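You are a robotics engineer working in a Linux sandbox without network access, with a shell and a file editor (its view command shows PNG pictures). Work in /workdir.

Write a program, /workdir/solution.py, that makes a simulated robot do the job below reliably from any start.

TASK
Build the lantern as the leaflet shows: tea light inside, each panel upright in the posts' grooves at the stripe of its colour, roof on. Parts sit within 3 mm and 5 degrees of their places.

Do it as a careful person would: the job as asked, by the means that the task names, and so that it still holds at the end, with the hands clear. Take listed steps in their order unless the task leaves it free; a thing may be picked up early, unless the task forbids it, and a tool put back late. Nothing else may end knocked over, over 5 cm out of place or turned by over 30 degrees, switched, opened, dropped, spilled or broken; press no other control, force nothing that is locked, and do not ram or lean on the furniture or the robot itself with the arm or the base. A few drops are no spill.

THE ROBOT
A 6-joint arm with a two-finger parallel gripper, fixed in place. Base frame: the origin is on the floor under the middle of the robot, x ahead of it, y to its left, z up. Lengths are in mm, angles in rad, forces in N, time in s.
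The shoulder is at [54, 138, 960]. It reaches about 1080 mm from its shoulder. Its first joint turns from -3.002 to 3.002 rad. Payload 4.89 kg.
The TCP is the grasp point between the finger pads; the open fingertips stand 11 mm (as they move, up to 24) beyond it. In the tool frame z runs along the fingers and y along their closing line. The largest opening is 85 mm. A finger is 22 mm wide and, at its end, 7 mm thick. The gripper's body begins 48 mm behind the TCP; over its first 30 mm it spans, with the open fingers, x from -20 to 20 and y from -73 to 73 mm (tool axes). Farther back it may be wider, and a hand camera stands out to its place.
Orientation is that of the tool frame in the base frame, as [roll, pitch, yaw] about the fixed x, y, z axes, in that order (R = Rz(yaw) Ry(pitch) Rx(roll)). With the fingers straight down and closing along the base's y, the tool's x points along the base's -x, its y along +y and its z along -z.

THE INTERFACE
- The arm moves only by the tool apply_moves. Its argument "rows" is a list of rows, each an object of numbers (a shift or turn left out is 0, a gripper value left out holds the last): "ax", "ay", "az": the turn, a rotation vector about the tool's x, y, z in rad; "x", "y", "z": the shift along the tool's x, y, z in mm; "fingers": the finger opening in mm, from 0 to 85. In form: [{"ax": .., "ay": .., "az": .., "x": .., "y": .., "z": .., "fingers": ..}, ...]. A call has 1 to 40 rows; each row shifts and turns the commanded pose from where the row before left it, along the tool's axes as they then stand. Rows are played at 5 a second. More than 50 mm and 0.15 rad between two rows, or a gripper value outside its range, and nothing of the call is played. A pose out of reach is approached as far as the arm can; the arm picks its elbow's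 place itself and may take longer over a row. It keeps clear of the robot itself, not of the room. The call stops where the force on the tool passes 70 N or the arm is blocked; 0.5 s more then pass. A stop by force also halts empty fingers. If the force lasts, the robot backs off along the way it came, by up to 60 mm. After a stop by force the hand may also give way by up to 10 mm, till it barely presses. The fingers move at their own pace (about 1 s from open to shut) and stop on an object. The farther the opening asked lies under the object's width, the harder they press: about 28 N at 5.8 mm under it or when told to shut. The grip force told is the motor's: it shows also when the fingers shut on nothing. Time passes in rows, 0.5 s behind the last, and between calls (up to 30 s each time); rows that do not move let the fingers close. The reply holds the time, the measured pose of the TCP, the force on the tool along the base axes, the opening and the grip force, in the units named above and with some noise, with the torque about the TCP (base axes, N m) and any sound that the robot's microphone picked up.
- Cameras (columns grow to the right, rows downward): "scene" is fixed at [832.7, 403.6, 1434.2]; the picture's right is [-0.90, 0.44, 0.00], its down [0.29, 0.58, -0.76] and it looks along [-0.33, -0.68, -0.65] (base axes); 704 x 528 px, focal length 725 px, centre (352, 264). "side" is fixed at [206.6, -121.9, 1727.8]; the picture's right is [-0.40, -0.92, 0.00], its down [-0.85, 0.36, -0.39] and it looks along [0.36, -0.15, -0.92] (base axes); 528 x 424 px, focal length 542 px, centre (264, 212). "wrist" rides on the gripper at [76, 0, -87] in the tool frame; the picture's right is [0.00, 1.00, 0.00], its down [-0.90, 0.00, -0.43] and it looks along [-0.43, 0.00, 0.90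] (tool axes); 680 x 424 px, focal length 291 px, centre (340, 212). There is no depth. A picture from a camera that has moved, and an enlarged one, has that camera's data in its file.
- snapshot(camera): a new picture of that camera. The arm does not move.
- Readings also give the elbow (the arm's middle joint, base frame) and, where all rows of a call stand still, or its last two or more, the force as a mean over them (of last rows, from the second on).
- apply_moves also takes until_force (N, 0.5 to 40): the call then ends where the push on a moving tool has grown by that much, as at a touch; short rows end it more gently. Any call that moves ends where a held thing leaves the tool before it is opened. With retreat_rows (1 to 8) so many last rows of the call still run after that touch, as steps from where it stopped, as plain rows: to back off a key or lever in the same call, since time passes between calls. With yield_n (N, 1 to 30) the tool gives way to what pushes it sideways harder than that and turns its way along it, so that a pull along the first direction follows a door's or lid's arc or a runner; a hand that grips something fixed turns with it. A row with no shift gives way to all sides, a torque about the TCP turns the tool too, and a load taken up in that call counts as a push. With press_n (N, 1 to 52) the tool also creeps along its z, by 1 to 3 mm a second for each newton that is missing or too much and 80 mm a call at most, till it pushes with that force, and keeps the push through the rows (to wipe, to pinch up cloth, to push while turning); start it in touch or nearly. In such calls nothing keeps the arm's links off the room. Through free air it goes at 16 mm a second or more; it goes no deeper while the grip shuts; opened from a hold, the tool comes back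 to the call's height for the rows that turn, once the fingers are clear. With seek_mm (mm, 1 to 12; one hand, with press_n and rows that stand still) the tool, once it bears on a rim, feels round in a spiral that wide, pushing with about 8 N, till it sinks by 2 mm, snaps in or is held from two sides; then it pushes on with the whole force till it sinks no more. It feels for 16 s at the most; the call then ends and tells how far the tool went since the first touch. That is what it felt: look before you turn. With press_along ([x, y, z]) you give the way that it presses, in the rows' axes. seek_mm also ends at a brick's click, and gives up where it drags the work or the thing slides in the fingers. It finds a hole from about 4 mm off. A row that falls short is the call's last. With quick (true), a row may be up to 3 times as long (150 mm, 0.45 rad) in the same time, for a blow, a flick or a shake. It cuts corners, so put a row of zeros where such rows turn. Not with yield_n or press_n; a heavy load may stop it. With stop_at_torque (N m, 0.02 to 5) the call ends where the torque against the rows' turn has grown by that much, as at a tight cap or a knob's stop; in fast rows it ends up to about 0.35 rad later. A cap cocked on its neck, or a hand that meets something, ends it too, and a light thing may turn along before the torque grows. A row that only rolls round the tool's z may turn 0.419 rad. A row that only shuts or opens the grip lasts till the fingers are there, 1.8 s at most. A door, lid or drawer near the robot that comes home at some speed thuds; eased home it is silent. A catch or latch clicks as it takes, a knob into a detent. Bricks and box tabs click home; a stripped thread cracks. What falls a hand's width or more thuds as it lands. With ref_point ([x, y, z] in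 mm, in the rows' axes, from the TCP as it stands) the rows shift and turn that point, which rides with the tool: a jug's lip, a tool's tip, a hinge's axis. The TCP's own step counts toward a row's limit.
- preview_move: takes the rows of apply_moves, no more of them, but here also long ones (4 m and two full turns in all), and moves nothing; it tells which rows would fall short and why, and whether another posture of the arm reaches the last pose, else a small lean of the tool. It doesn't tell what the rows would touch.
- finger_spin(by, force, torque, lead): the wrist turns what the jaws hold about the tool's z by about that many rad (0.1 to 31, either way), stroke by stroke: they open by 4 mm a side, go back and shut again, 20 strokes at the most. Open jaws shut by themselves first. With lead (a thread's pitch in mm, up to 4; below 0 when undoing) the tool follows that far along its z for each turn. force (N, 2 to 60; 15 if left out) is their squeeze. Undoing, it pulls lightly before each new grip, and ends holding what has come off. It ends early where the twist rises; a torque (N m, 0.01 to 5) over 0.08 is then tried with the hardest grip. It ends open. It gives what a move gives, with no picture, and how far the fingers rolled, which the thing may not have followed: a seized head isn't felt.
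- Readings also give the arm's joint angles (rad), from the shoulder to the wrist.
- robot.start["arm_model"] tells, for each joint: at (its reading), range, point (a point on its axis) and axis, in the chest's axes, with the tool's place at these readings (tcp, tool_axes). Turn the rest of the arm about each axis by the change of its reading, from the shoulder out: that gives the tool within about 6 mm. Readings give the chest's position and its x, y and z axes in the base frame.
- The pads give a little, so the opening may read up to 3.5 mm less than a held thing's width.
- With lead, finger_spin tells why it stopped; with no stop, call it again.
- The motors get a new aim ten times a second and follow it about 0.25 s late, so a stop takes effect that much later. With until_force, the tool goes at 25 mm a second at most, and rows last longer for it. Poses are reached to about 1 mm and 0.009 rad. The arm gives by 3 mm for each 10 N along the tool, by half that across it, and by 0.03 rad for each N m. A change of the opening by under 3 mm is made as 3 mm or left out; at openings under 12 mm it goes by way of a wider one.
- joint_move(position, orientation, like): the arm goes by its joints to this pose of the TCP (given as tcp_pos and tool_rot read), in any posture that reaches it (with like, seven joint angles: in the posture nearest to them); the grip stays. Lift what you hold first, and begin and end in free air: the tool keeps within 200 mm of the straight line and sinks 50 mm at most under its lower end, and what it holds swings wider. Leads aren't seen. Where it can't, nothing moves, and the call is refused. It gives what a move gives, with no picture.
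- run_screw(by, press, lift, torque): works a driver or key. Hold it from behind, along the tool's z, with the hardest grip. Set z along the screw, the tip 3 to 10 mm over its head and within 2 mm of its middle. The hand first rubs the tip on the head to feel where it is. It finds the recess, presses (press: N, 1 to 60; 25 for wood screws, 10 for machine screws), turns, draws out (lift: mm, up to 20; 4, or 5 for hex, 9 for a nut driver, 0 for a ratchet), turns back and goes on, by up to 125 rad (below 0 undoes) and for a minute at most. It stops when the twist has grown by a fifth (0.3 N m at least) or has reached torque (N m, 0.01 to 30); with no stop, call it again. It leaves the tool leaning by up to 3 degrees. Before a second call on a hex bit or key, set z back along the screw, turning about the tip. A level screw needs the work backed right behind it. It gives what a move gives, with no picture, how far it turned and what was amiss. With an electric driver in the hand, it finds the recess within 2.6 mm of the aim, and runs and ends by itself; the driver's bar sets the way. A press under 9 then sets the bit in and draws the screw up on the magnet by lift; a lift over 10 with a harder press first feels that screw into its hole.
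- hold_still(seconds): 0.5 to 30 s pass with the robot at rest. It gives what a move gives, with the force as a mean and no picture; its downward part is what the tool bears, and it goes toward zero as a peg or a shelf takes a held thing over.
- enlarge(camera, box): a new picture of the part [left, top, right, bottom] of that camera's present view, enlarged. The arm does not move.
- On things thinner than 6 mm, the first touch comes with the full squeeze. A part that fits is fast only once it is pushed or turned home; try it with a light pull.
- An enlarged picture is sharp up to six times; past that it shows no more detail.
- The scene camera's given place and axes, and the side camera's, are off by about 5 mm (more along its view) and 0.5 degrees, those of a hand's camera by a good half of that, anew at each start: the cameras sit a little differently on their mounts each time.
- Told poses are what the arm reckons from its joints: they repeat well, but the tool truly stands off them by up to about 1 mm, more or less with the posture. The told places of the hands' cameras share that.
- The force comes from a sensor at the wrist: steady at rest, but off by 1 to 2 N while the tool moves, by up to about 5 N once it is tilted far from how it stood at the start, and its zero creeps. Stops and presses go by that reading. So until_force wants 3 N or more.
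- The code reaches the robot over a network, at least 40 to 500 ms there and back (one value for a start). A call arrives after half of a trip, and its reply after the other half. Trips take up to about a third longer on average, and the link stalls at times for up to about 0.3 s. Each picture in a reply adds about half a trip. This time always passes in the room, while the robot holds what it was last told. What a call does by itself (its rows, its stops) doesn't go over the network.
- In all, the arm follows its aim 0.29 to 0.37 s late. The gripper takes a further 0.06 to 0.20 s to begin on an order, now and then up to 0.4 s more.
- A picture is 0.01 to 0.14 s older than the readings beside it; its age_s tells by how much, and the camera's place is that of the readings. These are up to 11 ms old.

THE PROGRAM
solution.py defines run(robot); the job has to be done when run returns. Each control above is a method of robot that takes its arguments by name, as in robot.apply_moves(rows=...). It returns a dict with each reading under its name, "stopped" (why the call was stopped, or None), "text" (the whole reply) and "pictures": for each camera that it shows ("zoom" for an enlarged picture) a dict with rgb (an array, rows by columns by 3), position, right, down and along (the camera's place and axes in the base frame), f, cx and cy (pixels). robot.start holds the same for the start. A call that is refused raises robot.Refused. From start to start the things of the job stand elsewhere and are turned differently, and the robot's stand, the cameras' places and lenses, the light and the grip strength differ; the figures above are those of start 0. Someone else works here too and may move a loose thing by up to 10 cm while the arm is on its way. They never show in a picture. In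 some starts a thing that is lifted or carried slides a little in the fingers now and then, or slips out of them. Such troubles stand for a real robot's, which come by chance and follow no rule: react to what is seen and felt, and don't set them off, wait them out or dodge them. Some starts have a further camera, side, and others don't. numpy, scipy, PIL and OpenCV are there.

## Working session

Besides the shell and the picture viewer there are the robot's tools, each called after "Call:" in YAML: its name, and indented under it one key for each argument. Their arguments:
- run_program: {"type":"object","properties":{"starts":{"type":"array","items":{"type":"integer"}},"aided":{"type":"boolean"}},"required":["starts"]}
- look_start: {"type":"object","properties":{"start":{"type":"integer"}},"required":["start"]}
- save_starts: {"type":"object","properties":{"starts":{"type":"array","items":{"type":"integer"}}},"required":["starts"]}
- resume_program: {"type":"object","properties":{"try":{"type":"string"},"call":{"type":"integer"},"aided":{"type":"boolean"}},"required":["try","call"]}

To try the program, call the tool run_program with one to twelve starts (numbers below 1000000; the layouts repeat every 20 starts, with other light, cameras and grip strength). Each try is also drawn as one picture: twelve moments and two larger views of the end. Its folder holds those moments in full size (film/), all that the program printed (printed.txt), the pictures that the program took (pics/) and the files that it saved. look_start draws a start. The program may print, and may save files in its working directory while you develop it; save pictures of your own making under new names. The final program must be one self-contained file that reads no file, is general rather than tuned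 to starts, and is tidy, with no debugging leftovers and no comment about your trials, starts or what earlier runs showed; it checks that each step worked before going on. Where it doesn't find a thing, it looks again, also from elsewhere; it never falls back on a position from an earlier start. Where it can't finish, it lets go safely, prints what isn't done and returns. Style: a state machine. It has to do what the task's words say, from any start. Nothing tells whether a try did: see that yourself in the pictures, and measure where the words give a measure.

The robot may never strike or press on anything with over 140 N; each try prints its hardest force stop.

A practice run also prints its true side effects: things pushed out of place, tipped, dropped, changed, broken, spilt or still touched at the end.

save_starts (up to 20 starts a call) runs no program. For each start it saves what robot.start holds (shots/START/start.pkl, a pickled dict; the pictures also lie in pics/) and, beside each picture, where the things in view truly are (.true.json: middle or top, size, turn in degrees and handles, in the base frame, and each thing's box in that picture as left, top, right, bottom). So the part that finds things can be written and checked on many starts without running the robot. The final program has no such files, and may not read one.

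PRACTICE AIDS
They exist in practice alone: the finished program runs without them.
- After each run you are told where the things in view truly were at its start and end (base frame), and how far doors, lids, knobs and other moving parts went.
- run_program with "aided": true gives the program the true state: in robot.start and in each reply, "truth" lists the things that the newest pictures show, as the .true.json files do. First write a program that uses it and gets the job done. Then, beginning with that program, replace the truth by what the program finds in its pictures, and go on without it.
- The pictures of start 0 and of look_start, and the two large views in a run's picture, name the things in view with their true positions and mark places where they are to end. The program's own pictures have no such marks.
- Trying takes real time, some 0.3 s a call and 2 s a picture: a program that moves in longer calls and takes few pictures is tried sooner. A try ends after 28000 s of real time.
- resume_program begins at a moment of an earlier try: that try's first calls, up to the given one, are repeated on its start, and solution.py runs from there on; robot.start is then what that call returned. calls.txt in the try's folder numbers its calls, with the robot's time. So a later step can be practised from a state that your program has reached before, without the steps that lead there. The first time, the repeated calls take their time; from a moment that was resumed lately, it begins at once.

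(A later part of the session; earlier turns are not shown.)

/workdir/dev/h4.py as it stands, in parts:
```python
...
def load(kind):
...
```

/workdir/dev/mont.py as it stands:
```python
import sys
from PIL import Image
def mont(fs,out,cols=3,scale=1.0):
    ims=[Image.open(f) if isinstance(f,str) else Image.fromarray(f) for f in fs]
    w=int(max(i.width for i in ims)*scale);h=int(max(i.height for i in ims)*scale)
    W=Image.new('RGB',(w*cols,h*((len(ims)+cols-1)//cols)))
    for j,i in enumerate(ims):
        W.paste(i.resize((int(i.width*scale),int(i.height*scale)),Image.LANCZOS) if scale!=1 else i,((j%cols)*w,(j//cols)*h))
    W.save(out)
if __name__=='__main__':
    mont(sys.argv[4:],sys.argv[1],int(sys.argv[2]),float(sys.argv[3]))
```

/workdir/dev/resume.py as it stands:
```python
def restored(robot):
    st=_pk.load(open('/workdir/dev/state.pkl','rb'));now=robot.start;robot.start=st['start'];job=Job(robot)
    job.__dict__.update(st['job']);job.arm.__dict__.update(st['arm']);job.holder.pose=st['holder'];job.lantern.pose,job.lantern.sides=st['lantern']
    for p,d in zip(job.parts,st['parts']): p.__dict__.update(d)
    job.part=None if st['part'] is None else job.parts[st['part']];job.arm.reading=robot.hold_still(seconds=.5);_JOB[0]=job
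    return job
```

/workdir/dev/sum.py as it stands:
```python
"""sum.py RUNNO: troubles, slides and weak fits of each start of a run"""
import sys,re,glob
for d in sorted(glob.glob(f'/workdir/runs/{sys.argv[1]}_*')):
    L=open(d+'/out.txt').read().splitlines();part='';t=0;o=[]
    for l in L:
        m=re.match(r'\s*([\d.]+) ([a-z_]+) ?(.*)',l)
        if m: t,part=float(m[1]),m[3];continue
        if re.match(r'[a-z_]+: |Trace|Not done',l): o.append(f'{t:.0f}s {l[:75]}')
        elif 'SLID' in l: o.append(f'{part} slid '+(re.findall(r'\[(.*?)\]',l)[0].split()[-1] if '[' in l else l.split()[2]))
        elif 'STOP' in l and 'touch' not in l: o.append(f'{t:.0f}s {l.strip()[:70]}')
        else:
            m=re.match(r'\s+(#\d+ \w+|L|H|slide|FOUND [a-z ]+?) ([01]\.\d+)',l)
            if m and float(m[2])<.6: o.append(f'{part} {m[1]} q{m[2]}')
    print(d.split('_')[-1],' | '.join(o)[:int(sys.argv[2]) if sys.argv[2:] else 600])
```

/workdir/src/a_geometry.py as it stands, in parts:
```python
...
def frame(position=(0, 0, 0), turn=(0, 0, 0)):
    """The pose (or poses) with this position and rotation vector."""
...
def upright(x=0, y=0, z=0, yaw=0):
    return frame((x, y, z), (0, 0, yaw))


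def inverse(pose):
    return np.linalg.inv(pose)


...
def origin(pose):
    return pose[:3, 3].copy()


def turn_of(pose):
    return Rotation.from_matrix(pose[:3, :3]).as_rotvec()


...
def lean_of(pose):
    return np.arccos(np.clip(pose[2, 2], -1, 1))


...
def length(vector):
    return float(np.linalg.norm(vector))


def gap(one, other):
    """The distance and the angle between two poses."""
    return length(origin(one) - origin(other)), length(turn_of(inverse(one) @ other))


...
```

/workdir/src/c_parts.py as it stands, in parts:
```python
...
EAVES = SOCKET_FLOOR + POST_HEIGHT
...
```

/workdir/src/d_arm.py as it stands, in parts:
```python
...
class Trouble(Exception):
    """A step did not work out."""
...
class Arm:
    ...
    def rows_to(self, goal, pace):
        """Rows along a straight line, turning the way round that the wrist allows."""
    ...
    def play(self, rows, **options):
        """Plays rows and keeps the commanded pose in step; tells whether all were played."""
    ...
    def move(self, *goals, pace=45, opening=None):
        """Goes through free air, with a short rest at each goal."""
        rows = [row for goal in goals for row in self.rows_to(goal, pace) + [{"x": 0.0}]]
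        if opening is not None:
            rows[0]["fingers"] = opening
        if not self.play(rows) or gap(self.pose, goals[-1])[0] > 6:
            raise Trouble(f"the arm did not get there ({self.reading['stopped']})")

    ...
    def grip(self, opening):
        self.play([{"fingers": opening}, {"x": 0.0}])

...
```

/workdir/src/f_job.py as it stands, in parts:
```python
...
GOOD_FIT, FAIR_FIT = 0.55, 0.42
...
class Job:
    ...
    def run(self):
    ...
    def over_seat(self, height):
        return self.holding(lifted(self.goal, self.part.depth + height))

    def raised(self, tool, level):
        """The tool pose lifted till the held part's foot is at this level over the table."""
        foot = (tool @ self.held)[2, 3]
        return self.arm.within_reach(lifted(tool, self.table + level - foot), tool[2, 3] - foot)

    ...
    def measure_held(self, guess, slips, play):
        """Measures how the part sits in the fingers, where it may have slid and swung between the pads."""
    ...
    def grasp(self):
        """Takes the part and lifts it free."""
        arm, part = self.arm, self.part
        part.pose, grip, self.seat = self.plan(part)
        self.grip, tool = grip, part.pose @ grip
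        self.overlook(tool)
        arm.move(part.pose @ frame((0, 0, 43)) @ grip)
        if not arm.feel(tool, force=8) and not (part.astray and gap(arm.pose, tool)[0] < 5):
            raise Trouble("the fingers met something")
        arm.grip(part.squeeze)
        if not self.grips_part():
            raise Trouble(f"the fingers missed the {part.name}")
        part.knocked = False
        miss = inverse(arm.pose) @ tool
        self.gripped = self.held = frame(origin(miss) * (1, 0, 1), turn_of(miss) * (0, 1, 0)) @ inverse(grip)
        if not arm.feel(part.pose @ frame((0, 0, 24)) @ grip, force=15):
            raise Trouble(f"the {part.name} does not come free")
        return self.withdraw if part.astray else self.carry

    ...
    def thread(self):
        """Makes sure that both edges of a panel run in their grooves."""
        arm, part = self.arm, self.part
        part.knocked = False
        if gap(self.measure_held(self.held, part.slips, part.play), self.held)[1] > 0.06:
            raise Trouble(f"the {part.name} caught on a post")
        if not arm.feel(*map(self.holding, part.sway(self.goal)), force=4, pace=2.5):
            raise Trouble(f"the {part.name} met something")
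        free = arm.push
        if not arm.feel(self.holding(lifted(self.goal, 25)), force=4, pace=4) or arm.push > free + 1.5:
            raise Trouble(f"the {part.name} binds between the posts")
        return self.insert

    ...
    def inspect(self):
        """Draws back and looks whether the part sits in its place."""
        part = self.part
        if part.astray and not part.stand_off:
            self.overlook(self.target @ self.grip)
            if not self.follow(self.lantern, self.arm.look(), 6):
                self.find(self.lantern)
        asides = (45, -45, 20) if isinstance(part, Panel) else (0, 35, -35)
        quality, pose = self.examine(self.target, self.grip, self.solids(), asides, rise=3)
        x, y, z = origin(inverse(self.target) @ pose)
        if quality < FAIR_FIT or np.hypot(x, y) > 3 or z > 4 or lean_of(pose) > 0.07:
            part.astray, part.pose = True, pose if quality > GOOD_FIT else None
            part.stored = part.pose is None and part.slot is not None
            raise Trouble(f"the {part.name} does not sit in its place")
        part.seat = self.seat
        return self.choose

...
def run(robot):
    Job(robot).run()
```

View /workdir/pics/a.png

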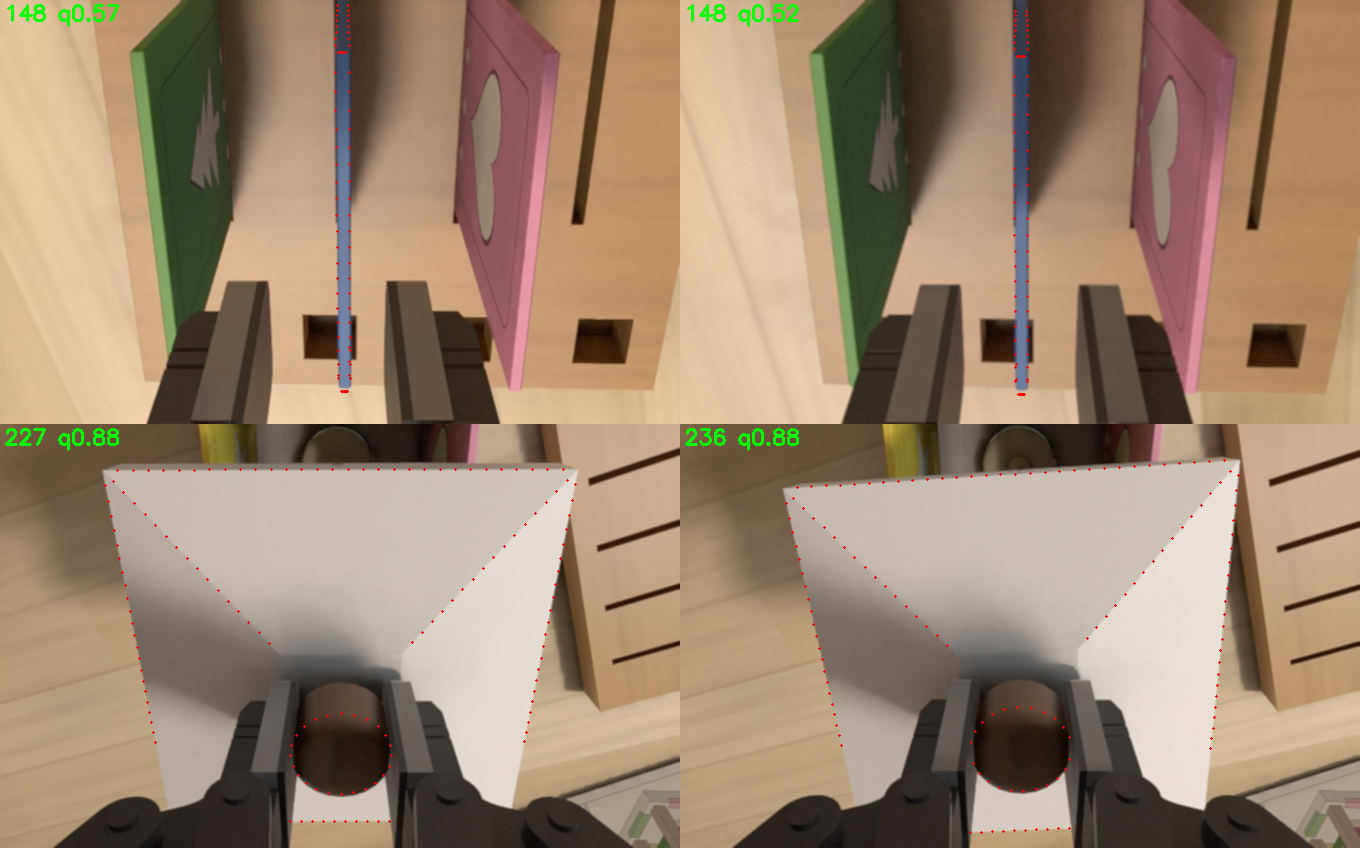

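Call:
run_program:
  starts: [60,61,62,63,64,65,66,67,68,69,70,71]

```text
start 60: the program ran to its end; ended at 460 s after 237 calls; force stops 0; side effects: none; picture: runs/032_start60/film.png
truly, at the start (base frame, mm): lantern base middle [486.0, -215.0, 747.0], turned 130.0 degrees; grooved post middle [638.0, -16.0, 806.0], turned -106.0 degrees; grooved post middle [734.0, -44.0, 806.0], turned -106.0 degrees; grooved post middle [686.0, -30.0, 806.0], turned 74.0 degrees; grooved post middle [782.0, -57.0, 806.0], turned -16.0 degrees; heart panel middle [664.0, -117.0, 798.0], turned -106.0 degrees; tree panel middle [741.0, -139.0, 798.0], turned -106.0 degrees; star panel middle [626.0, -106.0, 798.0], turned -106.0 degrees; house panel middle [703.0, -128.0, 798.0], turned -106.0 degrees; battery tea light middle [574.0, -347.0, 753.0], turned 91.0 degrees; lantern roof middle [456.0, -518.0, 761.0], turned 99.0 degrees; pincushion top middle [742.0, 85.0, 754.0], turned 45.0 degrees; china thimble middle [799.0, 141.0, 747.0], turned -135.0 degrees
truly, at the end (base frame, mm): lantern base middle [485.0, -215.0, 747.0], turned 130.0 degrees; grooved post middle [549.0, -221.0, 806.0], turned 130.0 degrees; grooved post middle [491.0, -152.0, 806.0], turned -140.0 degrees; grooved post middle [479.0, -279.0, 806.0], turned 40.0 degrees; grooved post middle [422.0, -209.0, 806.0], turned -49.0 degrees; heart panel middle [520.0, -186.0, 814.0], turned -50.0 degrees; tree panel middle [456.0, -180.0, 814.0], turned 40.0 degrees; star panel middle [451.0, -244.0, 814.0], turned -50.0 degrees; house panel middle [514.0, -250.0, 814.0], turned 40.0 degrees; battery tea light middle [486.0, -215.0, 771.0], turned 102.0 degrees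; lantern roof middle [485.0, -215.0, 887.0], turned 130.0 degrees; parts holder middle [693.0, -95.0, 748.0], turned -106.0 degrees
The lantern is built.

start 61: the program ran to its end; ended at 531 s after 260 calls; force stops 0; side effects: none; picture: runs/032_start61/film.png
truly, at the start (base frame, mm): lantern base middle [457.0, -318.0, 747.0], turned 90.0 degrees; grooved post middle [690.0, -2.0, 806.0], turned -156.0 degrees; grooved post middle [731.0, -94.0, 806.0], turned -156.0 degrees; grooved post middle [710.0, -48.0, 806.0], turned 24.0 degrees; grooved post middle [751.0, -139.0, 806.0], turned -66.0 degrees; heart panel middle [629.0, -87.0, 798.0], turned -156.0 degrees; tree panel middle [662.0, -160.0, 798.0], turned -156.0 degrees; star panel middle [613.0, -51.0, 798.0], turned -156.0 degrees; house panel middle [646.0, -124.0, 798.0], turned -156.0 degrees; battery tea light middle [339.0, -391.0, 753.0], turned 167.0 degrees; lantern roof middle [465.0, -625.0, 761.0], turned 26.0 degrees; parts holder middle [665.0, -96.0, 748.0], turned -156.0 degrees; pincushion top middle [707.0, 120.0, 754.0], turned 45.0 degrees
truly, at the end (base frame, mm): lantern base middle [457.0, -318.0, 747.0], turned 90.0 degrees; grooved post middle [502.0, -362.0, 806.0], turned 90.0 degrees; grooved post middle [502.0, -273.0, 806.0], turned -180.0 degrees; grooved post middle [412.0, -363.0, 806.0], turned 0.0 degrees; grooved post middle [412.0, -273.0, 806.0], turned -90.0 degrees; heart panel middle [502.0, -318.0, 814.0], turned 90.0 degrees; tree panel middle [457.0, -273.0, 814.0], turned 180.0 degrees; star panel middle [412.0, -318.0, 814.0], turned 90.0 degrees; house panel middle [457.0, -362.0, 814.0], turned -180.0 degrees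; battery tea light middle [457.0, -317.0, 771.0], turned 137.0 degrees; lantern roof middle [458.0, -318.0, 887.0], turned 0.0 degrees; lantern leaflet middle [781.0, -399.0, 868.0], turned -129.0 degrees; parts holder middle [664.0, -93.0, 748.0], turned -157.0 degrees; teal short strip middle [275.0, -566.0, 744.0], turned -136.0 degrees
The lantern is built.

start 62: the program ran to its end; ended at 375 s after 255 calls; force stops 0; side effects: none; picture: runs/032_start62/film.png
truly, at the start (base frame, mm): lantern base middle [495.0, -259.0, 747.0], turned 136.0 degrees; grooved post middle [721.0, -27.0, 806.0], turned -147.0 degrees; grooved post middle [775.0, -112.0, 806.0], turned -147.0 degrees; grooved post middle [748.0, -69.0, 806.0], turned 33.0 degrees; grooved post middle [802.0, -154.0, 806.0], turned -57.0 degrees; heart panel middle [674.0, -121.0, 798.0], turned -147.0 degrees; tree panel middle [717.0, -188.0, 798.0], turned -147.0 degrees; star panel middle [652.0, -87.0, 798.0], turned -147.0 degrees; house panel middle [695.0, -154.0, 798.0], turned -147.0 degrees; battery tea light middle [328.0, -289.0, 753.0], turned -176.0 degrees; lantern roof middle [465.0, -454.0, 761.0], turned -150.0 degrees; parts holder middle [710.0, -123.0, 748.0], turned -147.0 degrees
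truly, at the end (base frame, mm): lantern base middle [495.0, -259.0, 747.0], turned 136.0 degrees; grooved post middle [559.0, -257.0, 806.0], turned 136.0 degrees; grooved post middle [493.0, -195.0, 806.0], turned -134.0 degrees; grooved post middle [496.0, -322.0, 806.0], turned 47.0 degrees; grooved post middle [431.0, -260.0, 806.0], turned -44.0 degrees; heart panel middle [526.0, -226.0, 814.0], turned 136.0 degrees; tree panel middle [462.0, -228.0, 814.0], turned 46.0 degrees; star panel middle [464.0, -291.0, 814.0], turned 136.0 degrees; house panel middle [527.0, -290.0, 814.0], turned 46.0 degrees; lantern roof middle [494.0, -259.0, 887.0], turned -133.0 degrees; parts holder middle [710.0, -123.0, 748.0], turned -147.0 degrees; lantern leaflet middle [742.0, -496.0, 868.0], turned -134.0 degrees
The lantern is built.

start 63: the program ran to its end; ended at 436 s after 266 calls; force stops 0; side effects: none; picture: runs/032_start63/film.png
truly, at the start (base frame, mm): lantern base middle [593.0, -266.0, 747.0], turned -94.0 degrees; grooved post middle [833.0, -142.0, 806.0], turned -131.0 degrees; grooved post middle [908.0, -208.0, 806.0], turned -131.0 degrees; grooved post middle [870.0, -175.0, 806.0], turned 49.0 degrees; grooved post middle [945.0, -241.0, 806.0], turned -41.0 degrees; heart panel middle [813.0, -245.0, 798.0], turned -131.0 degrees; tree panel middle [873.0, -298.0, 798.0], turned -131.0 degrees; star panel middle [783.0, -218.0, 798.0], turned -131.0 degrees; house panel middle [843.0, -271.0, 798.0], turned -131.0 degrees; battery tea light middle [430.0, -379.0, 753.0], turned -76.0 degrees; lantern roof middle [570.0, -501.0, 761.0], turned -146.0 degrees; pincushion top middle [849.0, 49.0, 754.0],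 turned 45.0 degrees
truly, at the end (base frame, mm): lantern base middle [593.0, -266.0, 747.0], turned -94.0 degrees; grooved post middle [641.0, -224.0, 806.0], turned 176.0 degrees; grooved post middle [552.0, -217.0, 806.0], turned -94.0 degrees; grooved post middle [635.0, -313.0, 806.0], turned 86.0 degrees; grooved post middle [545.0, -307.0, 806.0], turned -4.0 degrees; heart panel middle [549.0, -262.0, 814.0], turned 86.0 degrees; tree panel middle [590.0, -310.0, 814.0], turned 176.0 degrees; star panel middle [638.0, -269.0, 814.0], turned 86.0 degrees; house panel middle [597.0, -221.0, 814.0], turned 176.0 degrees; battery tea light middle [594.0, -266.0, 771.0], turned -51.0 degrees; lantern roof middle [593.0, -266.0, 887.0], turned -94.0 degrees; parts holder middle [845.0, -234.0, 748.0], turned -131.0 degrees
The lantern is built.

start 64: the program ran to its end; ended at 412 s after 255 calls; force stops 0; side effects: none; picture: runs/032_start64/film.png
truly, at the start (base frame, mm): lantern base middle [558.0, -224.0, 747.0], turned -61.0 degrees; grooved post middle [789.0, -180.0, 806.0], turned -129.0 degrees; grooved post middle [867.0, -243.0, 806.0], turned -129.0 degrees; grooved post middle [828.0, -212.0, 806.0], turned 51.0 degrees; grooved post middle [906.0, -274.0, 806.0], turned -39.0 degrees; heart panel middle [774.0, -284.0, 798.0], turned -129.0 degrees; tree panel middle [837.0, -334.0, 798.0], turned -129.0 degrees; star panel middle [743.0, -259.0, 798.0], turned -129.0 degrees; house panel middle [806.0, -309.0, 798.0], turned -129.0 degrees; battery tea light middle [636.0, -344.0, 753.0], turned 169.0 degrees; lantern roof middle [566.0, -597.0, 761.0], turned -143.0 degrees; orange strip middle [260.0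, -539.0, 744.0], turned -134.0 degrees; pink long strip middle [362.0, -607.0, 744.0], turned -134.0 degrees; blue short strip middle [294.0, -590.0, 744.0], turned -133.0 degrees; teal short strip middle [416.0, -637.0, 744.0], turned -136.0 degrees; white square middle [362.0, -692.0, 744.0], turned -138.0 degrees
truly, at the end (base frame, mm): lantern base middle [558.0, -224.0, 747.0], turned -61.0 degrees; grooved post middle [619.0, -243.0, 806.0], turned 119.0 degrees; grooved post middle [576.0, -164.0, 806.0], turned -150.0 degrees; grooved post middle [540.0, -286.0, 806.0], turned 29.0 degrees; grooved post middle [497.0, -206.0, 806.0], turned -61.0 degrees; heart panel middle [518.0, -246.0, 814.0], turned 118.0 degrees; tree panel middle [579.0, -264.0, 814.0], turned -151.0 degrees; star panel middle [598.0, -203.0, 814.0], turned 118.0 degrees; house panel middle [537.0, -185.0, 814.0], turned -152.0 degrees; battery tea light middle [558.0, -225.0, 771.0], turned -161.0 degrees; lantern roof middle [558.0, -225.0, 887.0], turned -151.0 degrees; parts holder middle [809.0, -274.0, 748.0], turned -129.0 degrees
The lantern is built.

start 65: the program ran to its end; ended at 372 s after 264 calls; force stops 0; side effects: none; picture: runs/032_start65/film.png
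truly, at the start (base frame, mm): lantern base middle [471.0, -395.0, 747.0], turned 53.0 degrees; grooved post middle [698.0, -204.0, 806.0], turned -107.0 degrees; grooved post middle [794.0, -233.0, 806.0], turned -107.0 degrees; grooved post middle [746.0, -219.0, 806.0], turned 73.0 degrees; grooved post middle [842.0, -248.0, 806.0], turned -17.0 degrees; heart panel middle [723.0, -306.0, 798.0], turned -107.0 degrees; tree panel middle [799.0, -329.0, 798.0], turned -107.0 degrees; star panel middle [684.0, -294.0, 798.0], turned -107.0 degrees; house panel middle [761.0, -318.0, 798.0], turned -107.0 degrees; battery tea light middle [370.0, -460.0, 753.0], turned -167.0 degrees; lantern roof middle [494.0, -633.0, 761.0], turned -128.0 degrees; orange strip middle [190.0, -610.0, 744.0], turned -134.0 degrees; blue short strip middle [223.0, -660.0, 744.0], turned -133.0 degrees; pink long strip middle [291.0, -677.0, 744.0], turned -134.0 degrees; teal short strip middle [346.0, -708.0, 744.0], turned -136.0 degrees; white square middle [291.0, -762.0, 744.0], turned -138.0 degrees
truly, at the end (base frame, mm): lantern base middle [471.0, -395.0, 747.0], turned 53.0 degrees; grooved post middle [534.0, -387.0, 806.0], turned 143.0 degrees; grooved post middle [463.0, -332.0, 806.0], turned -127.0 degrees; grooved post middle [480.0, -458.0, 806.0], turned 53.0 degrees; grooved post middle [408.0, -403.0, 806.0], turned -37.0 degrees; heart panel middle [507.0, -422.0, 814.0], turned -127.0 degrees; tree panel middle [498.0, -359.0, 814.0], turned -38.0 degrees; star panel middle [436.0, -367.0, 814.0], turned -127.0 degrees; house panel middle [443.0, -431.0, 814.0], turned -37.0 degrees; battery tea light middle [471.0, -395.0, 771.0], turned -146.0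 degrees; lantern roof middle [471.0, -394.0, 887.0], turned -128.0 degrees; parts holder middle [752.0, -285.0, 748.0], turned -107.0 degrees
The lantern is built.

start 66: the program ran to its end; ended at 368 s after 245 calls; force stops 0; side effects: none; picture: runs/032_start66/film.png
truly, at the start (base frame, mm): lantern base middle [508.0, -362.0, 747.0], turned 123.0 degrees; grooved post middle [763.0, -65.0, 806.0], turned -168.0 degrees; grooved post middle [785.0, -163.0, 806.0], turned -168.0 degrees; grooved post middle [774.0, -114.0, 806.0], turned 12.0 degrees; grooved post middle [796.0, -212.0, 806.0], turned -78.0 degrees; heart panel middle [687.0, -137.0, 798.0], turned -168.0 degrees; tree panel middle [704.0, -215.0, 798.0], turned -168.0 degrees; star panel middle [678.0, -98.0, 798.0], turned -168.0 degrees; house panel middle [696.0, -176.0, 798.0], turned -168.0 degrees; battery tea light middle [365.0, -475.0, 753.0], turned -107.0 degrees; lantern roof middle [488.0, -607.0, 761.0], turned -140.0 degrees; pincushion top middle [778.0, 49.0, 754.0], turned 45.0 degrees; parts holder middle [720.0, -152.0, 748.0], turned -168.0 degrees; china thimble middle [834.0, 106.0, 747.0], turned -135.0 degrees
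truly, at the end (base frame, mm): lantern base middle [508.0, -361.0, 747.0], turned 123.0 degrees; grooved post middle [571.0, -374.0, 806.0], turned 124.0 degrees; grooved post middle [521.0, -299.0, 806.0], turned -146.0 degrees; grooved post middle [495.0, -424.0, 806.0], turned 34.0 degrees; grooved post middle [446.0, -349.0, 806.0], turned -57.0 degrees; heart panel middle [546.0, -337.0, 814.0], turned 123.0 degrees; tree panel middle [484.0, -324.0, 814.0], turned -146.0 degrees; star panel middle [471.0, -386.0, 814.0], turned 124.0 degrees; house panel middle [532.0, -399.0, 814.0], turned -147.0 degrees; battery tea light middle [508.0, -361.0, 771.0], turned -102.0 degrees; lantern roof middle [508.0, -362.0, 887.0], turned -146.0 degrees; parts holder middle [720.0, -151.0, 748.0], turned -167.0 degrees; lantern leaflet middle [835.0, -533.0, 868.0], turned -137.0 degrees
The lantern is built.

start 67: the program ran to its end; ended at 392 s after 237 calls; force stops 0; side effects: none; picture: runs/032_start67/film.png
truly, at the start (base frame, mm): lantern base middle [448.0, -190.0, 747.0], turned -150.0 degrees; grooved post middle [599.0, 14.0, 806.0], turned -108.0 degrees; grooved post middle [694.0, -17.0, 806.0], turned -108.0 degrees; grooved post middle [646.0, -2.0, 806.0], turned 72.0 degrees; grooved post middle [741.0, -33.0, 806.0], turned -18.0 degrees; heart panel middle [622.0, -88.0, 798.0], turned -108.0 degrees; tree panel middle [698.0, -113.0, 798.0], turned -108.0 degrees; star panel middle [584.0, -76.0, 798.0], turned -108.0 degrees; house panel middle [660.0, -101.0, 798.0], turned -108.0 degrees; battery tea light middle [224.0, -317.0, 753.0], turned 1.0 degrees; lantern roof middle [433.0, -442.0, 761.0],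 turned 20.0 degrees; parts holder middle [651.0, -68.0, 748.0], turned -108.0 degrees; pincushion top middle [707.0, 120.0, 754.0], turned 45.0 degrees
truly, at the end (base frame, mm): lantern base middle [448.0, -190.0, 747.0], turned -150.0 degrees; grooved post middle [509.0, -206.0, 806.0], turned 119.0 degrees; grooved post middle [465.0, -128.0, 806.0], turned -150.0 degrees; grooved post middle [431.0, -251.0, 806.0], turned 30.0 degrees; grooved post middle [387.0, -173.0, 806.0], turned -60.0 degrees; heart panel middle [426.0, -151.0, 814.0], turned 30.0 degrees; tree panel middle [409.0, -212.0, 814.0], turned -60.0 degrees; star panel middle [470.0, -229.0, 814.0], turned 30.0 degrees; house panel middle [487.0, -167.0, 814.0], turned -60.0 degrees; battery tea light middle [447.0, -190.0, 771.0], turned 61.0 degrees; lantern roof middle [448.0, -190.0, 887.0], turned 30.0 degrees; parts holder middle [651.0, -67.0, 748.0], turned -108.0 degrees
The lantern is built.

start 68: the program ran to its end; ended at 346 s after 237 calls; force stops 0; side effects: none; picture: runs/032_start68/film.png
truly, at the start (base frame, mm): lantern base middle [466.0, -332.0, 747.0], turned 0.0 degrees; grooved post middle [634.0, -109.0, 806.0], turned -127.0 degrees; grooved post middle [713.0, -169.0, 806.0], turned -127.0 degrees; grooved post middle [673.0, -139.0, 806.0], turned 53.0 degrees; grooved post middle [753.0, -199.0, 806.0], turned -37.0 degrees; heart panel middle [621.0, -212.0, 798.0], turned -127.0 degrees; tree panel middle [685.0, -261.0, 798.0], turned -127.0 degrees; star panel middle [590.0, -188.0, 798.0], turned -127.0 degrees; house panel middle [653.0, -237.0, 798.0], turned -127.0 degrees; battery tea light middle [304.0,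 -379.0, 753.0], turned -59.0 degrees; lantern roof middle [425.0, -574.0, 761.0], turned 160.0 degrees; parts holder middle [656.0, -203.0, 748.0], turned -127.0 degrees; pincushion top middle [742.0, 14.0, 754.0], turned 45.0 degrees
truly, at the end (base frame, mm): lantern base middle [466.0, -332.0, 747.0], turned 0.0 degrees; grooved post middle [511.0, -377.0, 806.0], turned 91.0 degrees; grooved post middle [510.0, -287.0, 806.0], turned -179.0 degrees; grooved post middle [421.0, -377.0, 806.0], turned 0.0 degrees; grooved post middle [420.0, -287.0, 806.0], turned -89.0 degrees; heart panel middle [466.0, -378.0, 814.0], turned -180.0 degrees; tree panel middle [511.0, -332.0, 814.0], turned 91.0 degrees; star panel middle [466.0, -287.0, 814.0], turned -179.0 degrees; house panel middle [421.0, -332.0, 814.0], turned 90.0 degrees; battery tea light middle [466.0, -332.0, 771.0], turned -58.0 degrees; lantern roof middle [465.0, -332.0, 887.0], turned -180.0 degrees; parts holder middle [656.0, -202.0, 748.0], turned -127.0 degrees
The lantern is built.

start 69: the program ran to its end; ended at 357 s after 242 calls; force stops 0; side effects: none; picture: runs/032_start69/film.png
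truly, at the start (base frame, mm): lantern base middle [530.0, -278.0, 747.0], turned -57.0 degrees; grooved post middle [786.0, -56.0, 806.0], turned -131.0 degrees; grooved post middle [862.0, -121.0, 806.0], turned -131.0 degrees; grooved post middle [824.0, -89.0, 806.0], turned 49.0 degrees; grooved post middle [900.0, -154.0, 806.0], turned -41.0 degrees; heart panel middle [768.0, -159.0, 798.0], turned -131.0 degrees; tree panel middle [828.0, -211.0, 798.0], turned -131.0 degrees; star panel middle [737.0, -133.0, 798.0], turned -131.0 degrees; house panel middle [798.0, -185.0, 798.0], turned -131.0 degrees; battery tea light middle [401.0, -372.0, 753.0], turned -17.0 degrees; lantern roof middle [648.0, -397.0, 761.0], turned 117.0 degrees; parts holder middle [803.0, -151.0, 748.0], turned -131.0 degrees
truly, at the end (base frame, mm): lantern base middle [529.0, -278.0, 747.0], turned -57.0 degrees; grooved post middle [592.0, -292.0, 806.0], turned 123.0 degrees; grooved post middle [543.0, -216.0, 806.0], turned -147.0 degrees; grooved post middle [516.0, -340.0, 806.0], turned 33.0 degrees; grooved post middle [467.0, -264.0, 806.0], turned -57.0 degrees; heart panel middle [491.0, -302.0, 814.0], turned 122.0 degrees; tree panel middle [554.0, -316.0, 814.0], turned -148.0 degrees; star panel middle [567.0, -254.0, 814.0], turned 123.0 degrees; house panel middle [505.0, -240.0, 814.0], turned -148.0 degrees; battery tea light middle [530.0, -278.0, 771.0], turned -14.0 degrees; lantern roof middle [529.0, -278.0, 887.0], turned 123.0 degrees; parts holder middle [803.0, -152.0, 748.0], turned -131.0 degrees; pink long strip middle [362.0, -536.0, 744.0], turned -134.0 degrees; teal short strip middle [416.0, -566.0, 744.0], turned -136.0 degrees
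The lantern is built.

start 70: the program ran to its end; ended at 424 s after 252 calls; force stops 0; side effects: none; picture: runs/032_start70/film.png
truly, at the start (base frame, mm): lantern base middle [605.0, -250.0, 747.0], turned -133.0 degrees; grooved post middle [756.0, -19.0, 806.0], turned -118.0 degrees; grooved post middle [844.0, -66.0, 806.0], turned -118.0 degrees; grooved post middle [800.0, -42.0, 806.0], turned 62.0 degrees; grooved post middle [888.0, -90.0, 806.0], turned -28.0 degrees; heart panel middle [760.0, -123.0, 798.0], turned -118.0 degrees; tree panel middle [831.0, -161.0, 798.0], turned -118.0 degrees; star panel middle [725.0, -104.0, 798.0], turned -118.0 degrees; house panel middle [796.0, -142.0, 798.0], turned -118.0 degrees; battery tea light middle [336.0, -271.0, 753.0], turned 55.0 degrees; lantern roof middle [518.0, -454.0, 761.0], turned -128.0 degrees
truly, at the end (base frame, mm): lantern base middle [605.0, -249.0, 747.0], turned -133.0 degrees; grooved post middle [669.0, -247.0, 806.0], turned 137.0 degrees; grooved post middle [603.0, -186.0, 806.0], turned -133.0 degrees; grooved post middle [608.0, -313.0, 806.0], turned 47.0 degrees; grooved post middle [542.0, -252.0, 806.0], turned -43.0 degrees; heart panel middle [573.0, -218.0, 814.0], turned -133.0 degrees; tree panel middle [575.0, -282.0, 814.0], turned 137.0 degrees; star panel middle [638.0, -279.0, 814.0], turned -133.0 degrees; house panel middle [636.0, -216.0, 814.0], turned 137.0 degrees; battery tea light middle [605.0, -249.0, 771.0], turned 74.0 degrees; lantern roof middle [605.0, -249.0, 887.0], turned -133.0 degrees; lantern leaflet middle [892.0, -336.0, 868.0], turned -136.0 degrees; parts holder middle [792.0, -107.0, 748.0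], turned -118.0 degrees
The lantern is built.

start 71: the program ran to its end; ended at 449 s after 251 calls; force stops 0; side effects: none; picture: runs/032_start71/film.png
truly, at the start (base frame, mm): lantern base middle [600.0, -276.0, 747.0], turned -97.0 degrees; grooved post middle [795.0, -35.0, 806.0], turned -137.0 degrees; grooved post middle [864.0, -108.0, 806.0], turned -137.0 degrees; grooved post middle [830.0, -72.0, 806.0], turned 43.0 degrees; grooved post middle [898.0, -145.0, 806.0], turned -47.0 degrees; heart panel middle [766.0, -136.0, 798.0], turned -137.0 degrees; tree panel middle [821.0, -194.0, 798.0], turned -137.0 degrees; star panel middle [739.0, -106.0, 798.0], turned -137.0 degrees; house panel middle [794.0, -165.0, 798.0], turned -137.0 degrees; battery tea light middle [438.0, -452.0, 753.0], turned 48.0 degrees; lantern roof middle [586.0, -509.0, 761.0], turned -126.0 degrees; orange strip middle [260.0, -468.0, 744.0], turned -134.0 degrees; blue short strip middle [294.0, -519.0, 744.0], turned -133.0 degrees; pink long strip middle [362.0, -536.0, 744.0], turned -134.0 degrees; teal short strip middle [416.0, -566.0, 744.0], turned -136.0 degrees; white square middle [362.0, -621.0, 744.0], turned -138.0 degrees
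truly, at the end (base frame, mm): lantern base middle [599.0, -276.0, 747.0], turned -97.0 degrees; grooved post middle [649.0, -237.0, 806.0], turned 172.0 degrees; grooved post middle [560.0, -225.0, 806.0], turned -97.0 degrees; grooved post middle [637.0, -326.0, 806.0], turned 83.0 degrees; grooved post middle [548.0, -315.0, 806.0], turned -7.0 degrees; heart panel middle [554.0, -269.0, 814.0], turned 82.0 degrees; tree panel middle [593.0, -321.0, 814.0], turned 172.0 degrees; star panel middle [644.0, -281.0, 814.0], turned 82.0 degrees; house panel middle [605.0, -231.0, 814.0], turned 172.0 degrees; battery tea light middle [598.0, -275.0, 771.0], turned 71.0 degrees; lantern roof middle [599.0, -276.0, 887.0], turned -98.0 degrees; parts holder middle [802.0, -131.0, 748.0], turned -137.0 degrees; lantern leaflet middle [929.0, -367.0, 868.0], turned -124.0 degrees
The lantern is built.
```

```bash
cd /workdir; python3 dev/sum.py 032 1100
```

```text
start60 
start61 post slid 2.7 | post slid 4.7 | pink panel slid 15. | 463s [226] STOP stopped in row 10: the held thing left the tool [0.1, -0.4, | 463s carry: the arm did not get there (stopped in row 10: the held thing left th | roof #229 check q0.22 | roof #231 check q0.37 | roof #233 check q0.33 | 468s inspect: the roof does not sit in its place
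start62 332s grasp: the fingers missed the roof | roof #228 part q0.21 | roof #230 part q0.23 | roof #232 part q0.23 | 340s approach: the roof is not where it was
start63 post slid 3.9 | 376s [226] STOP stopped in row 1: the held thing left the tool [1.0, -0.2,  | 376s carry: the arm did not get there (stopped in row 1: the held thing left the | roof #229 check q0.26 | roof #231 check q0.32 | roof #233 check q0.3 | 379s inspect: the roof does not sit in its place | roof slide q0.32 | 420s enter: the roof does not sit in the fingers as it did
start64 362s grasp: the fingers missed the roof | roof #228 part q0.19 | roof #230 part q0.23 | roof #232 part q0.2 | 370s approach: the roof is not where it was
start65 post slid 2.7 | 324s [226] STOP stopped in row 5: the held thing left the tool [0.3, 0.0, - | 324s carry: the arm did not get there (stopped in row 5: the held thing left the | roof #229 check q0.41 | roof #231 check q0.39 | roof #233 check q0.36 | 327s inspect: the roof does not sit in its place
start66 pink panel slid 4.
start67 post slid 3.5 | yellow panel slid 15.9
start68 
start69 
start70 post slid 24.2 | post slid 3.6
start71 post slid 3.1 | green panel slid 7. | 374s insert: the green panel does not go in | green panel slid 6.9 | green panel slid 6.0
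```

```bash
cd /workdir && python3 - <<'EOF'
import glob,re,numpy as np
Q={}
for f in sorted(glob.glob('runs/03[12]_*/out.txt')):
    part=''
    for l in open(f):
        m=re.match(r'\s*([\d.]+) ([a-z_]+) ?(.*)',l)
        if m: part=m[3].split()[-1] if m[3].split() else '';continue
        m=re.match(r'\s+(?:#\d+ )?(check|part|held|slide|L|H) ([01]\.\d+)',l)
        if m: Q.setdefault((part,m[1]),[]).append(float(m[2]))
for k,v in sorted(Q.items()): print(k,len(v),np.sort(v)[:14])
EOF
sed -n '/approach roof/,$p' runs/032_start63/out.txt | sed -n '18,70p'; sed -n '/approach green/,/choose green/p' runs/032_start71/out.txt
```

```text
('', 'H') 24 [0.74 0.74 0.76 0.8  0.81 0.81 0.81 0.81 0.81 0.81 0.81 0.82 0.82 0.82]
('light', 'L') 50 [0.86 0.89 0.9  0.93 0.94 0.94 0.95 0.95 0.95 0.96 0.96 0.96 0.97 0.97]
('light', 'check') 27 [0.   0.   0.   0.77 0.77 0.78 0.78 0.78 0.8  0.8  0.8  0.81 0.81 0.81]
('light', 'held') 24 [0.73 0.75 0.76 0.79 0.79 0.8  0.8  0.81 0.81 0.81 0.81 0.82 0.82 0.82]
('light', 'part') 28 [0.   0.   0.   0.8  0.82 0.84 0.84 0.84 0.84 0.85 0.85 0.86 0.86 0.87]
('light', 'slide') 24 [0.65 0.7  0.71 0.71 0.71 0.74 0.74 0.76 0.76 0.76 0.77 0.78 0.78 0.79]
('panel', 'H') 96 [0.54 0.6  0.62 0.63 0.65 0.67 0.68 0.68 0.71 0.71 0.72 0.73 0.73 0.74]
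('panel', 'L') 194 [0.73 0.74 0.74 0.75 0.76 0.76 0.76 0.76 0.76 0.76 0.76 0.76 0.76 0.77]
('panel', 'check') 96 [0.68 0.7  0.71 0.74 0.74 0.76 0.76 0.76 0.78 0.78 0.78 0.78 0.79 0.79]
('panel', 'held') 194 [0.66 0.66 0.68 0.68 0.7  0.7  0.71 0.71 0.72 0.73 0.74 0.74 0.75 0.75]
('panel', 'part') 97 [0.52 0.57 0.67 0.67 0.7  0.7  0.7  0.7  0.7  0.72 0.73 0.73 0.75 0.76]
('panel', 'slide') 97 [0.64 0.7  0.71 0.74 0.75 0.75 0.75 0.75 0.75 0.75 0.77 0.77 0.77 0.78]
('post', 'H') 96 [0.61 0.62 0.64 0.64 0.65 0.66 0.66 0.67 0.68 0.68 0.68 0.68 0.69 0.71]
('post', 'L') 192 [0.79 0.83 0.85 0.85 0.85 0.85 0.86 0.86 0.86 0.86 0.87 0.87 0.87 0.87]
('post', 'check') 96 [0.79 0.85 0.85 0.87 0.87 0.87 0.88 0.88 0.89 0.9  0.9  0.9  0.91 0.91]
('post', 'held') 96 [0.69 0.7  0.71 0.71 0.72 0.72 0.73 0.73 0.73 0.74 0.75 0.75 0.76 0.76]
('post', 'part') 96 [0.78 0.8  0.81 0.81 0.81 0.81 0.83 0.83 0.83 0.83 0.83 0.83 0.86 0.87]
('post', 'slide') 96 [0.66 0.7  0.73 0.73 0.74 0.74 0.75 0.75 0.76 0.77 0.77 0.77 0.77 0.78]
('roof', 'L') 26 [0.68 0.72 0.77 0.78 0.78 0.79 0.8  0.81 0.82 0.82 0.84 0.84 0.85 0.85]
('roof', 'check') 33 [0.22 0.26 0.3  0.32 0.33 0.36 0.37 0.39 0.41 0.87 0.89 0.92 0.93 0.93]
('roof', 'held') 26 [0.67 0.81 0.84 0.85 0.86 0.86 0.87 0.87 0.87 0.87 0.87 0.88 0.88 0.88]
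('roof', 'part') 35 [0.19 0.2  0.21 0.23 0.23 0.23 0.86 0.92 0.93 0.93 0.95 0.95 0.96 0.96]
('roof', 'slide') 26 [0.32 0.68 0.83 0.84 0.85 0.85 0.86 0.87 0.87 0.87 0.87 0.87 0.87 0.88]
   #243 part 0.99 [0.7 0.7 0.4] [-0.  2. -0.]
 396.0 grasp roof
   w 24.0 22.8
 404.4 withdraw roof
 413.3 carry roof
 416.2 lower roof
   #250 held 0.89 [ 0.2 -0.   0.1] [-1. -1. -2.] 
   L 0.77 [0.2 0.1] 0
 420.4 enter roof
   slide 0.32 -0.3 
enter: the roof does not sit in the fingers as it did
 420.4 recover roof
 420.4 withdraw roof
 420.4 carry roof
 422.5 lower roof
   #256 held 0.88 [-2.   0.   0.2] [ -3. -39.  20.] 
   L 0.72 [ 0.1 -0.3] 1
 426.5 enter roof
   slide 0.9 0.0 
 428.2 insert roof
   [262] STOP stopped in row 5: touch [0.4, 0.0, -0.1] 24.0
   in [-0.4  1.5  0.6] [ 0. -5. -0.] [0.4, 0.0, -0.1]
 430.1 release roof
 431.9 inspect roof
   #265 check 0.99 [-0.4  0.6  0.4] [-2.  1.  2.]
 433.8 choose roof
 433.8 finish 
The lantern is built.
 336.1 approach green panel
   H 0.82 [0.2 0.1]
   #194 part 0.77 [ 0.5 -0.2  0. ] [1. 0. 0.]
 342.3 grasp green panel
   w 2.9 36.7
 351.7 carry green panel
 355.3 lower green panel
   #200 held 0.83 [-1.1  0.2  0.9] [ 3.  1. -5.] 
   L 0.86 [ 1.1 -0.9] 1
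 359.9 enter green panel
   slide 0.93 -0.1 
   L 0.82 [-0.1 -0. ] 1
 365.9 thread green panel
   #208 held 0.81 [-0.5 -0.   7. ] [-0.  1. -0.] SLID
   drag 0.9
 373.9 insert green panel
   [211] STOP stopped in row 7: touch [1.3, -1.0, 1.5] 2.9
insert: the green panel does not go in
 376.2 recover green panel
 376.2 withdraw green panel
 385.1 carry green panel
 386.9 lower green panel
   #214 held 0.76 [0.  0.2 6.9] [ 1.  1. -6.] SLID
   L 0.81 [-0.7  0.2] 2
 391.5 enter green panel
   slide 0.83 6.0 SLID
   L 0.83 [-0.3 -0.4] 1
 397.6 thread green panel
   #222 held 0.81 [ 0.1 -0.  -0. ] [-1.  1. -0.] 
   drag 0.2
 405.6 insert green panel
   in [-0.2 -0.  -0.3] [-3.  4.  1.] [0.2, 0.7, 1.1]
 408.0 release green panel
 409.8 inspect green panel
   #228 check 1.0 [0.1 0.1 1.1] [-0.  1. -0.]
 412.0 choose green panel
```

```bash
cd /workdir && python3 - <<'EOF'
p='src/f_job.py';s=open(p).read()
s=s.replace('''        if quality < FAIR_FIT or np.hypot(x, y) > 3 or z > 4 or lean_of(pose) > 0.07:
            part.astray, part.pose = True, pose if quality > GOOD_FIT else None
''','''        if quality < GOOD_FIT or np.hypot(x, y) > 3 or z > 4 or lean_of(pose) > 0.07:
            part.astray, part.pose = True, None if quality < GOOD_FIT else pose
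''')
s=s.replace('''        if gap(self.measure_held(self.held, part.slips, part.play), self.held)[1] > 0.06:
            raise Trouble(f"the {part.name} caught on a post")
''','''        change = inverse(self.held) @ self.measure_held(self.held, part.slips, part.play)
        if length(turn_of(change)) > 0.06:
            raise Trouble(f"the {part.name} caught on a post")
        if change[2, 3] < -2:
            self.held = self.held @ upright(z=change[2, 3])
''')
s=s.replace('''raise Trouble(f"the {part.name} does not come free")''','''raise Trouble(f"the {part.name} does not come up with the fingers")''')
open(p,'w').write(s)
EOF
cat dev/inject.py exp.sh dev/e2.py dev/x_drop.py; grep -n "" runs/024_start18/out.txt | sed -n '/carry roof/,$p' | head -30; tail -5 runs/024_start18/calls.txt | cut -c1-200
```

```text
"""inject.py RUN CALL: pickles the job's state as it is when call CALL+1 is about to be made"""
exec(open('/workdir/dev/old.py').read())
last=[None]
ns=old(sys.argv[1],lambda ns:[after(ns,'Arm',n,lambda r,s,*a,**k:last.__setitem__(0,s.aim.copy())) for n in('play','look')],int(sys.argv[2]));job=ns['J']
st=dict(job={k:getattr(job,k,None) for k in('table','seat','grip','gripped','held')},part=job.parts.index(job.part) if job.part else None,
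 parts=[dict(p.__dict__) for p in job.parts],lantern=(job.lantern.pose,job.lantern.sides),holder=job.holder.pose,
 arm=dict(mount=job.arm.mount,offset=job.arm.offset,wood=job.arm.wood,aim=last[0]),start=ns['R'].start)
pickle.dump(st,open('/workdir/dev/state.pkl','wb'))
#!/bin/bash
cd /workdir; cat src/[a-z]_*.py dev/hook.py dev/resume.py $1 > solution.py
def _run(robot):
    job=restored(robot);arm=job.arm;p=np.array([507,-318,748.])
    box=p+grid((-25,25),(-25,25),(-13,25))
    arm.look(box,30)
    for yaw in (0,1.5,-1.5):
        arm.travel(downward(*p[:2],735+105,arm.homeward(p)+yaw),735+105);arm.look(box,10)
    print('ok')
# dev only: lets the tea light / roof fall at chosen moments, to practise the recovery
import random as _rn
_DROPS={'tea light':[.55,.9,.8,1.0,.95],'roof':[.3,1.0,.93]}
_carry=Job.carry
def carry(s):
    q=_DROPS.get(s.part.name)
    if not q: return _carry(s)
    print(f"{s.arm.reading['t']:6.1f} carry {s.part.name}")
    f=q.pop(0);arm=s.arm;part=s.part
    over=s.over_seat(0)@frame((-part.stand_off,0,0));level=62 if isinstance(part,TeaLight) else EAVES+35
    arm.move(s.raised(arm.aim,level));goal=s.raised(over,level)
    rows=arm.rows_to(goal,45);k=int(round(len(rows)*f))
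    if f>=1: rows+=[{'x':float(_rn.choice([-4,4])),'y':3.0}]
    k=min(max(k-2,0),len(rows)-1);rows[k]['fingers']=part.opening
    arm.play(rows+[{'x':0.0}]*3);print('   DROPPED',f,arm.width);s.troubles=-1
    raise Trouble('test drop')
Job.carry=carry
_ch=Job.choose
def choose(s):
    if s.part is not None and _DROPS.get(s.part.name):
        p=s.part;p.seat=None;p.astray=True;print('   AGAIN');return s.approach
    return _ch(s)
Job.choose=choose
186: 359.9 carry roof
187:   [232] STOP stopped in row 12: the held thing left the tool [0.1, 0.7, 0.5] 0.0
188:carry: the arm did not get there (stopped in row 12: the held thing left the tool; the commanded pose is now the measured one)
189: 363.0 recover roof
190: 364.9 inspect roof
191:   #237 check 0.3 [-5.6  0.2  0.6] [-0. -0.  0.]
192:inspect: the roof does not sit in its place
193: 367.4 recover roof
194: 369.0 approach roof
195:approach: the roof is not to be seen
196: 391.4 recover roof
197: 394.3 approach roof
198:approach: the roof is not to be seen
199: 416.7 recover roof
200: 419.4 approach roof
201:approach: the roof is not to be seen
202: 441.9 recover roof
203: 444.6 approach roof
204:approach: the roof is not to be seen
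205: 466.9 recover roof
206: 469.7 approach roof
207:approach: the roof is not to be seen
208: 492.3 give_up roof
209:Not done: roof
390 493.0 s enlarge
391 493.4 s enlarge
392 493.8 s enlarge
393 495.6 s apply_moves
394 495.8 s snapshot
```

```bash
cd /workdir && cat dev/resume.py dev/pic.py; python3 - <<'EOF'
import pickle
s,log=pickle.load(open('runs/024_start18/log.pkl','rb'))
print([(i+1,k) for i,(k,kw,r) in enumerate(log) if i>=231 and k=='snapshot'][:8])
EOF
ls runs/024_start18 runs/025_start18 runs/026_start18; python3 dev/pic.py 024_start18:240,242,243,244
```

```text
def restored(robot):
    st=_pk.load(open('/workdir/dev/state.pkl','rb'));now=robot.start;robot.start=st['start'];job=Job(robot)
    job.__dict__.update(st['job']);job.arm.__dict__.update(st['arm']);job.holder.pose=st['holder'];job.lantern.pose,job.lantern.sides=st['lantern']
    for p,d in zip(job.parts,st['parts']): p.__dict__.update(d)
    job.part=None if st['part'] is None else job.parts[st['part']];job.arm.reading=robot.hold_still(seconds=.5);_JOB[0]=job
    return job
"""pic.py RUN:call[,call] ... -> the pictures of those calls"""
import pickle,sys,cv2
sys.path.insert(0,'/workdir/dev')
from mont import mont
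ims=[]
for a in sys.argv[1:]:
    run,cs=a.split(':');s,L=pickle.load(open(f'/workdir/runs/{run}/log.pkl','rb'))
    for c in map(int,cs.split(',')):
        while not L[c-1][2].get('pictures'): c+=1
        im=cv2.resize(list(L[c-1][2]['pictures'].values())[0]['rgb'],(680,424)).copy();cv2.putText(im,str(c),(4,20),0,.7,(0,255,0),2);ims.append(im)
n=len(ims);mont(ims,'/workdir/pics/a.png',min(n,2 if n<5 else 3),.8 if n<5 else .66)
[(234, 'snapshot'), (235, 'snapshot'), (240, 'snapshot'), (245, 'snapshot'), (250, 'snapshot'), (255, 'snapshot'), (260, 'snapshot'), (265, 'snapshot')]
runs/024_start18:
calls.txt
film
film.png
log.pkl
out.txt
pics
printed.txt
solution.py

runs/025_start18:
calls.txt
film
film.png
log.pkl
out.txt
pics
printed.txt
solution.py

runs/026_start18:
calls.txt
film
film.png
log.pkl
out.txt
pics
printed.txt
solution.py
```

View /workdir/pics/a.png

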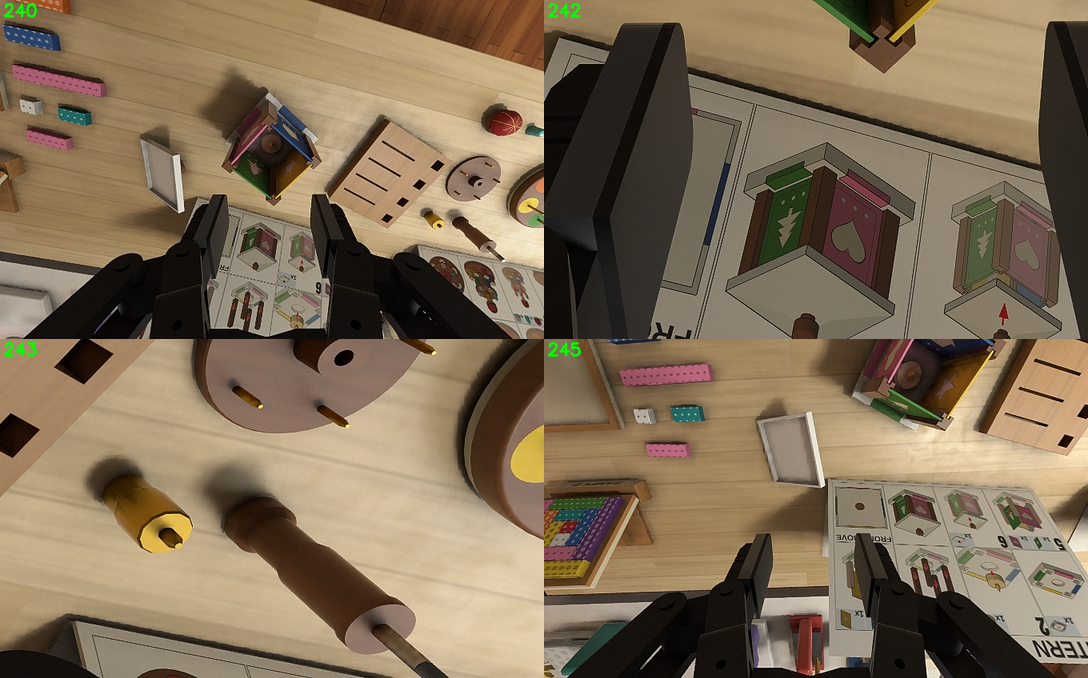

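```bash
cd /workdir && grep -n "" runs/032_start60/calls.txt | sed -n 219,230p; python3 dev/inject.py 032_start60 225 && cat > dev/e3.py <<'EOF'
# dev only: lets the held part fall at a chosen distance from the lantern, then goes on with the job
def _run(robot):
    job=restored(robot);arm=job.arm;part=job.part
    todo=open('/workdir/dev/todo.txt').read().split();d=float(todo[0]);open('/workdir/dev/todo.txt','w').write(' '.join(todo[1:]))
    over=job.over_seat(0)@frame((-part.stand_off,0,0));level=62 if isinstance(part,TeaLight) else EAVES+35
    arm.move(job.raised(arm.aim,level));goal=job.raised(over,level);start=origin(arm.aim)
    rows=arm.rows_to(goal,45);way=np.linspace(start,origin(goal),len(rows)+1)[1:]
    dist=np.linalg.norm((way-origin(job.lantern.pose))[:,:2],axis=1)
    rows+=[{'x':0.0} for _ in range(6)]
    k=int(np.argmin(abs(dist-d)))-1 if d>0 else len(dist)+1
    rows[k]['fingers']=part.width+4
    arm.play(rows[:k+3]);print('   DROPPED',d,k,dist.round(),arm.width)
    arm.grip(part.width+8);arm.grip(0)
    job.troubles=1;state=job.recover
    job.find_base=state;job.run()
EOF
echo "0 45 70 95 120" > dev/todo.txt; ./exp.sh dev/e3.py
```

```text
219:219 425.8 s enlarge
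220:220 429.6 s apply_moves
221:221 430.1 s enlarge
222:222 432.1 s apply_moves
223:223 435.0 s apply_moves
224:224 437.1 s apply_moves
225:225 439.2 s apply_moves
226:226 442.9 s apply_moves
227:227 443.4 s enlarge
228:228 444.4 s enlarge
229:229 446.4 s apply_moves
230:230 448.3 s apply_moves
```

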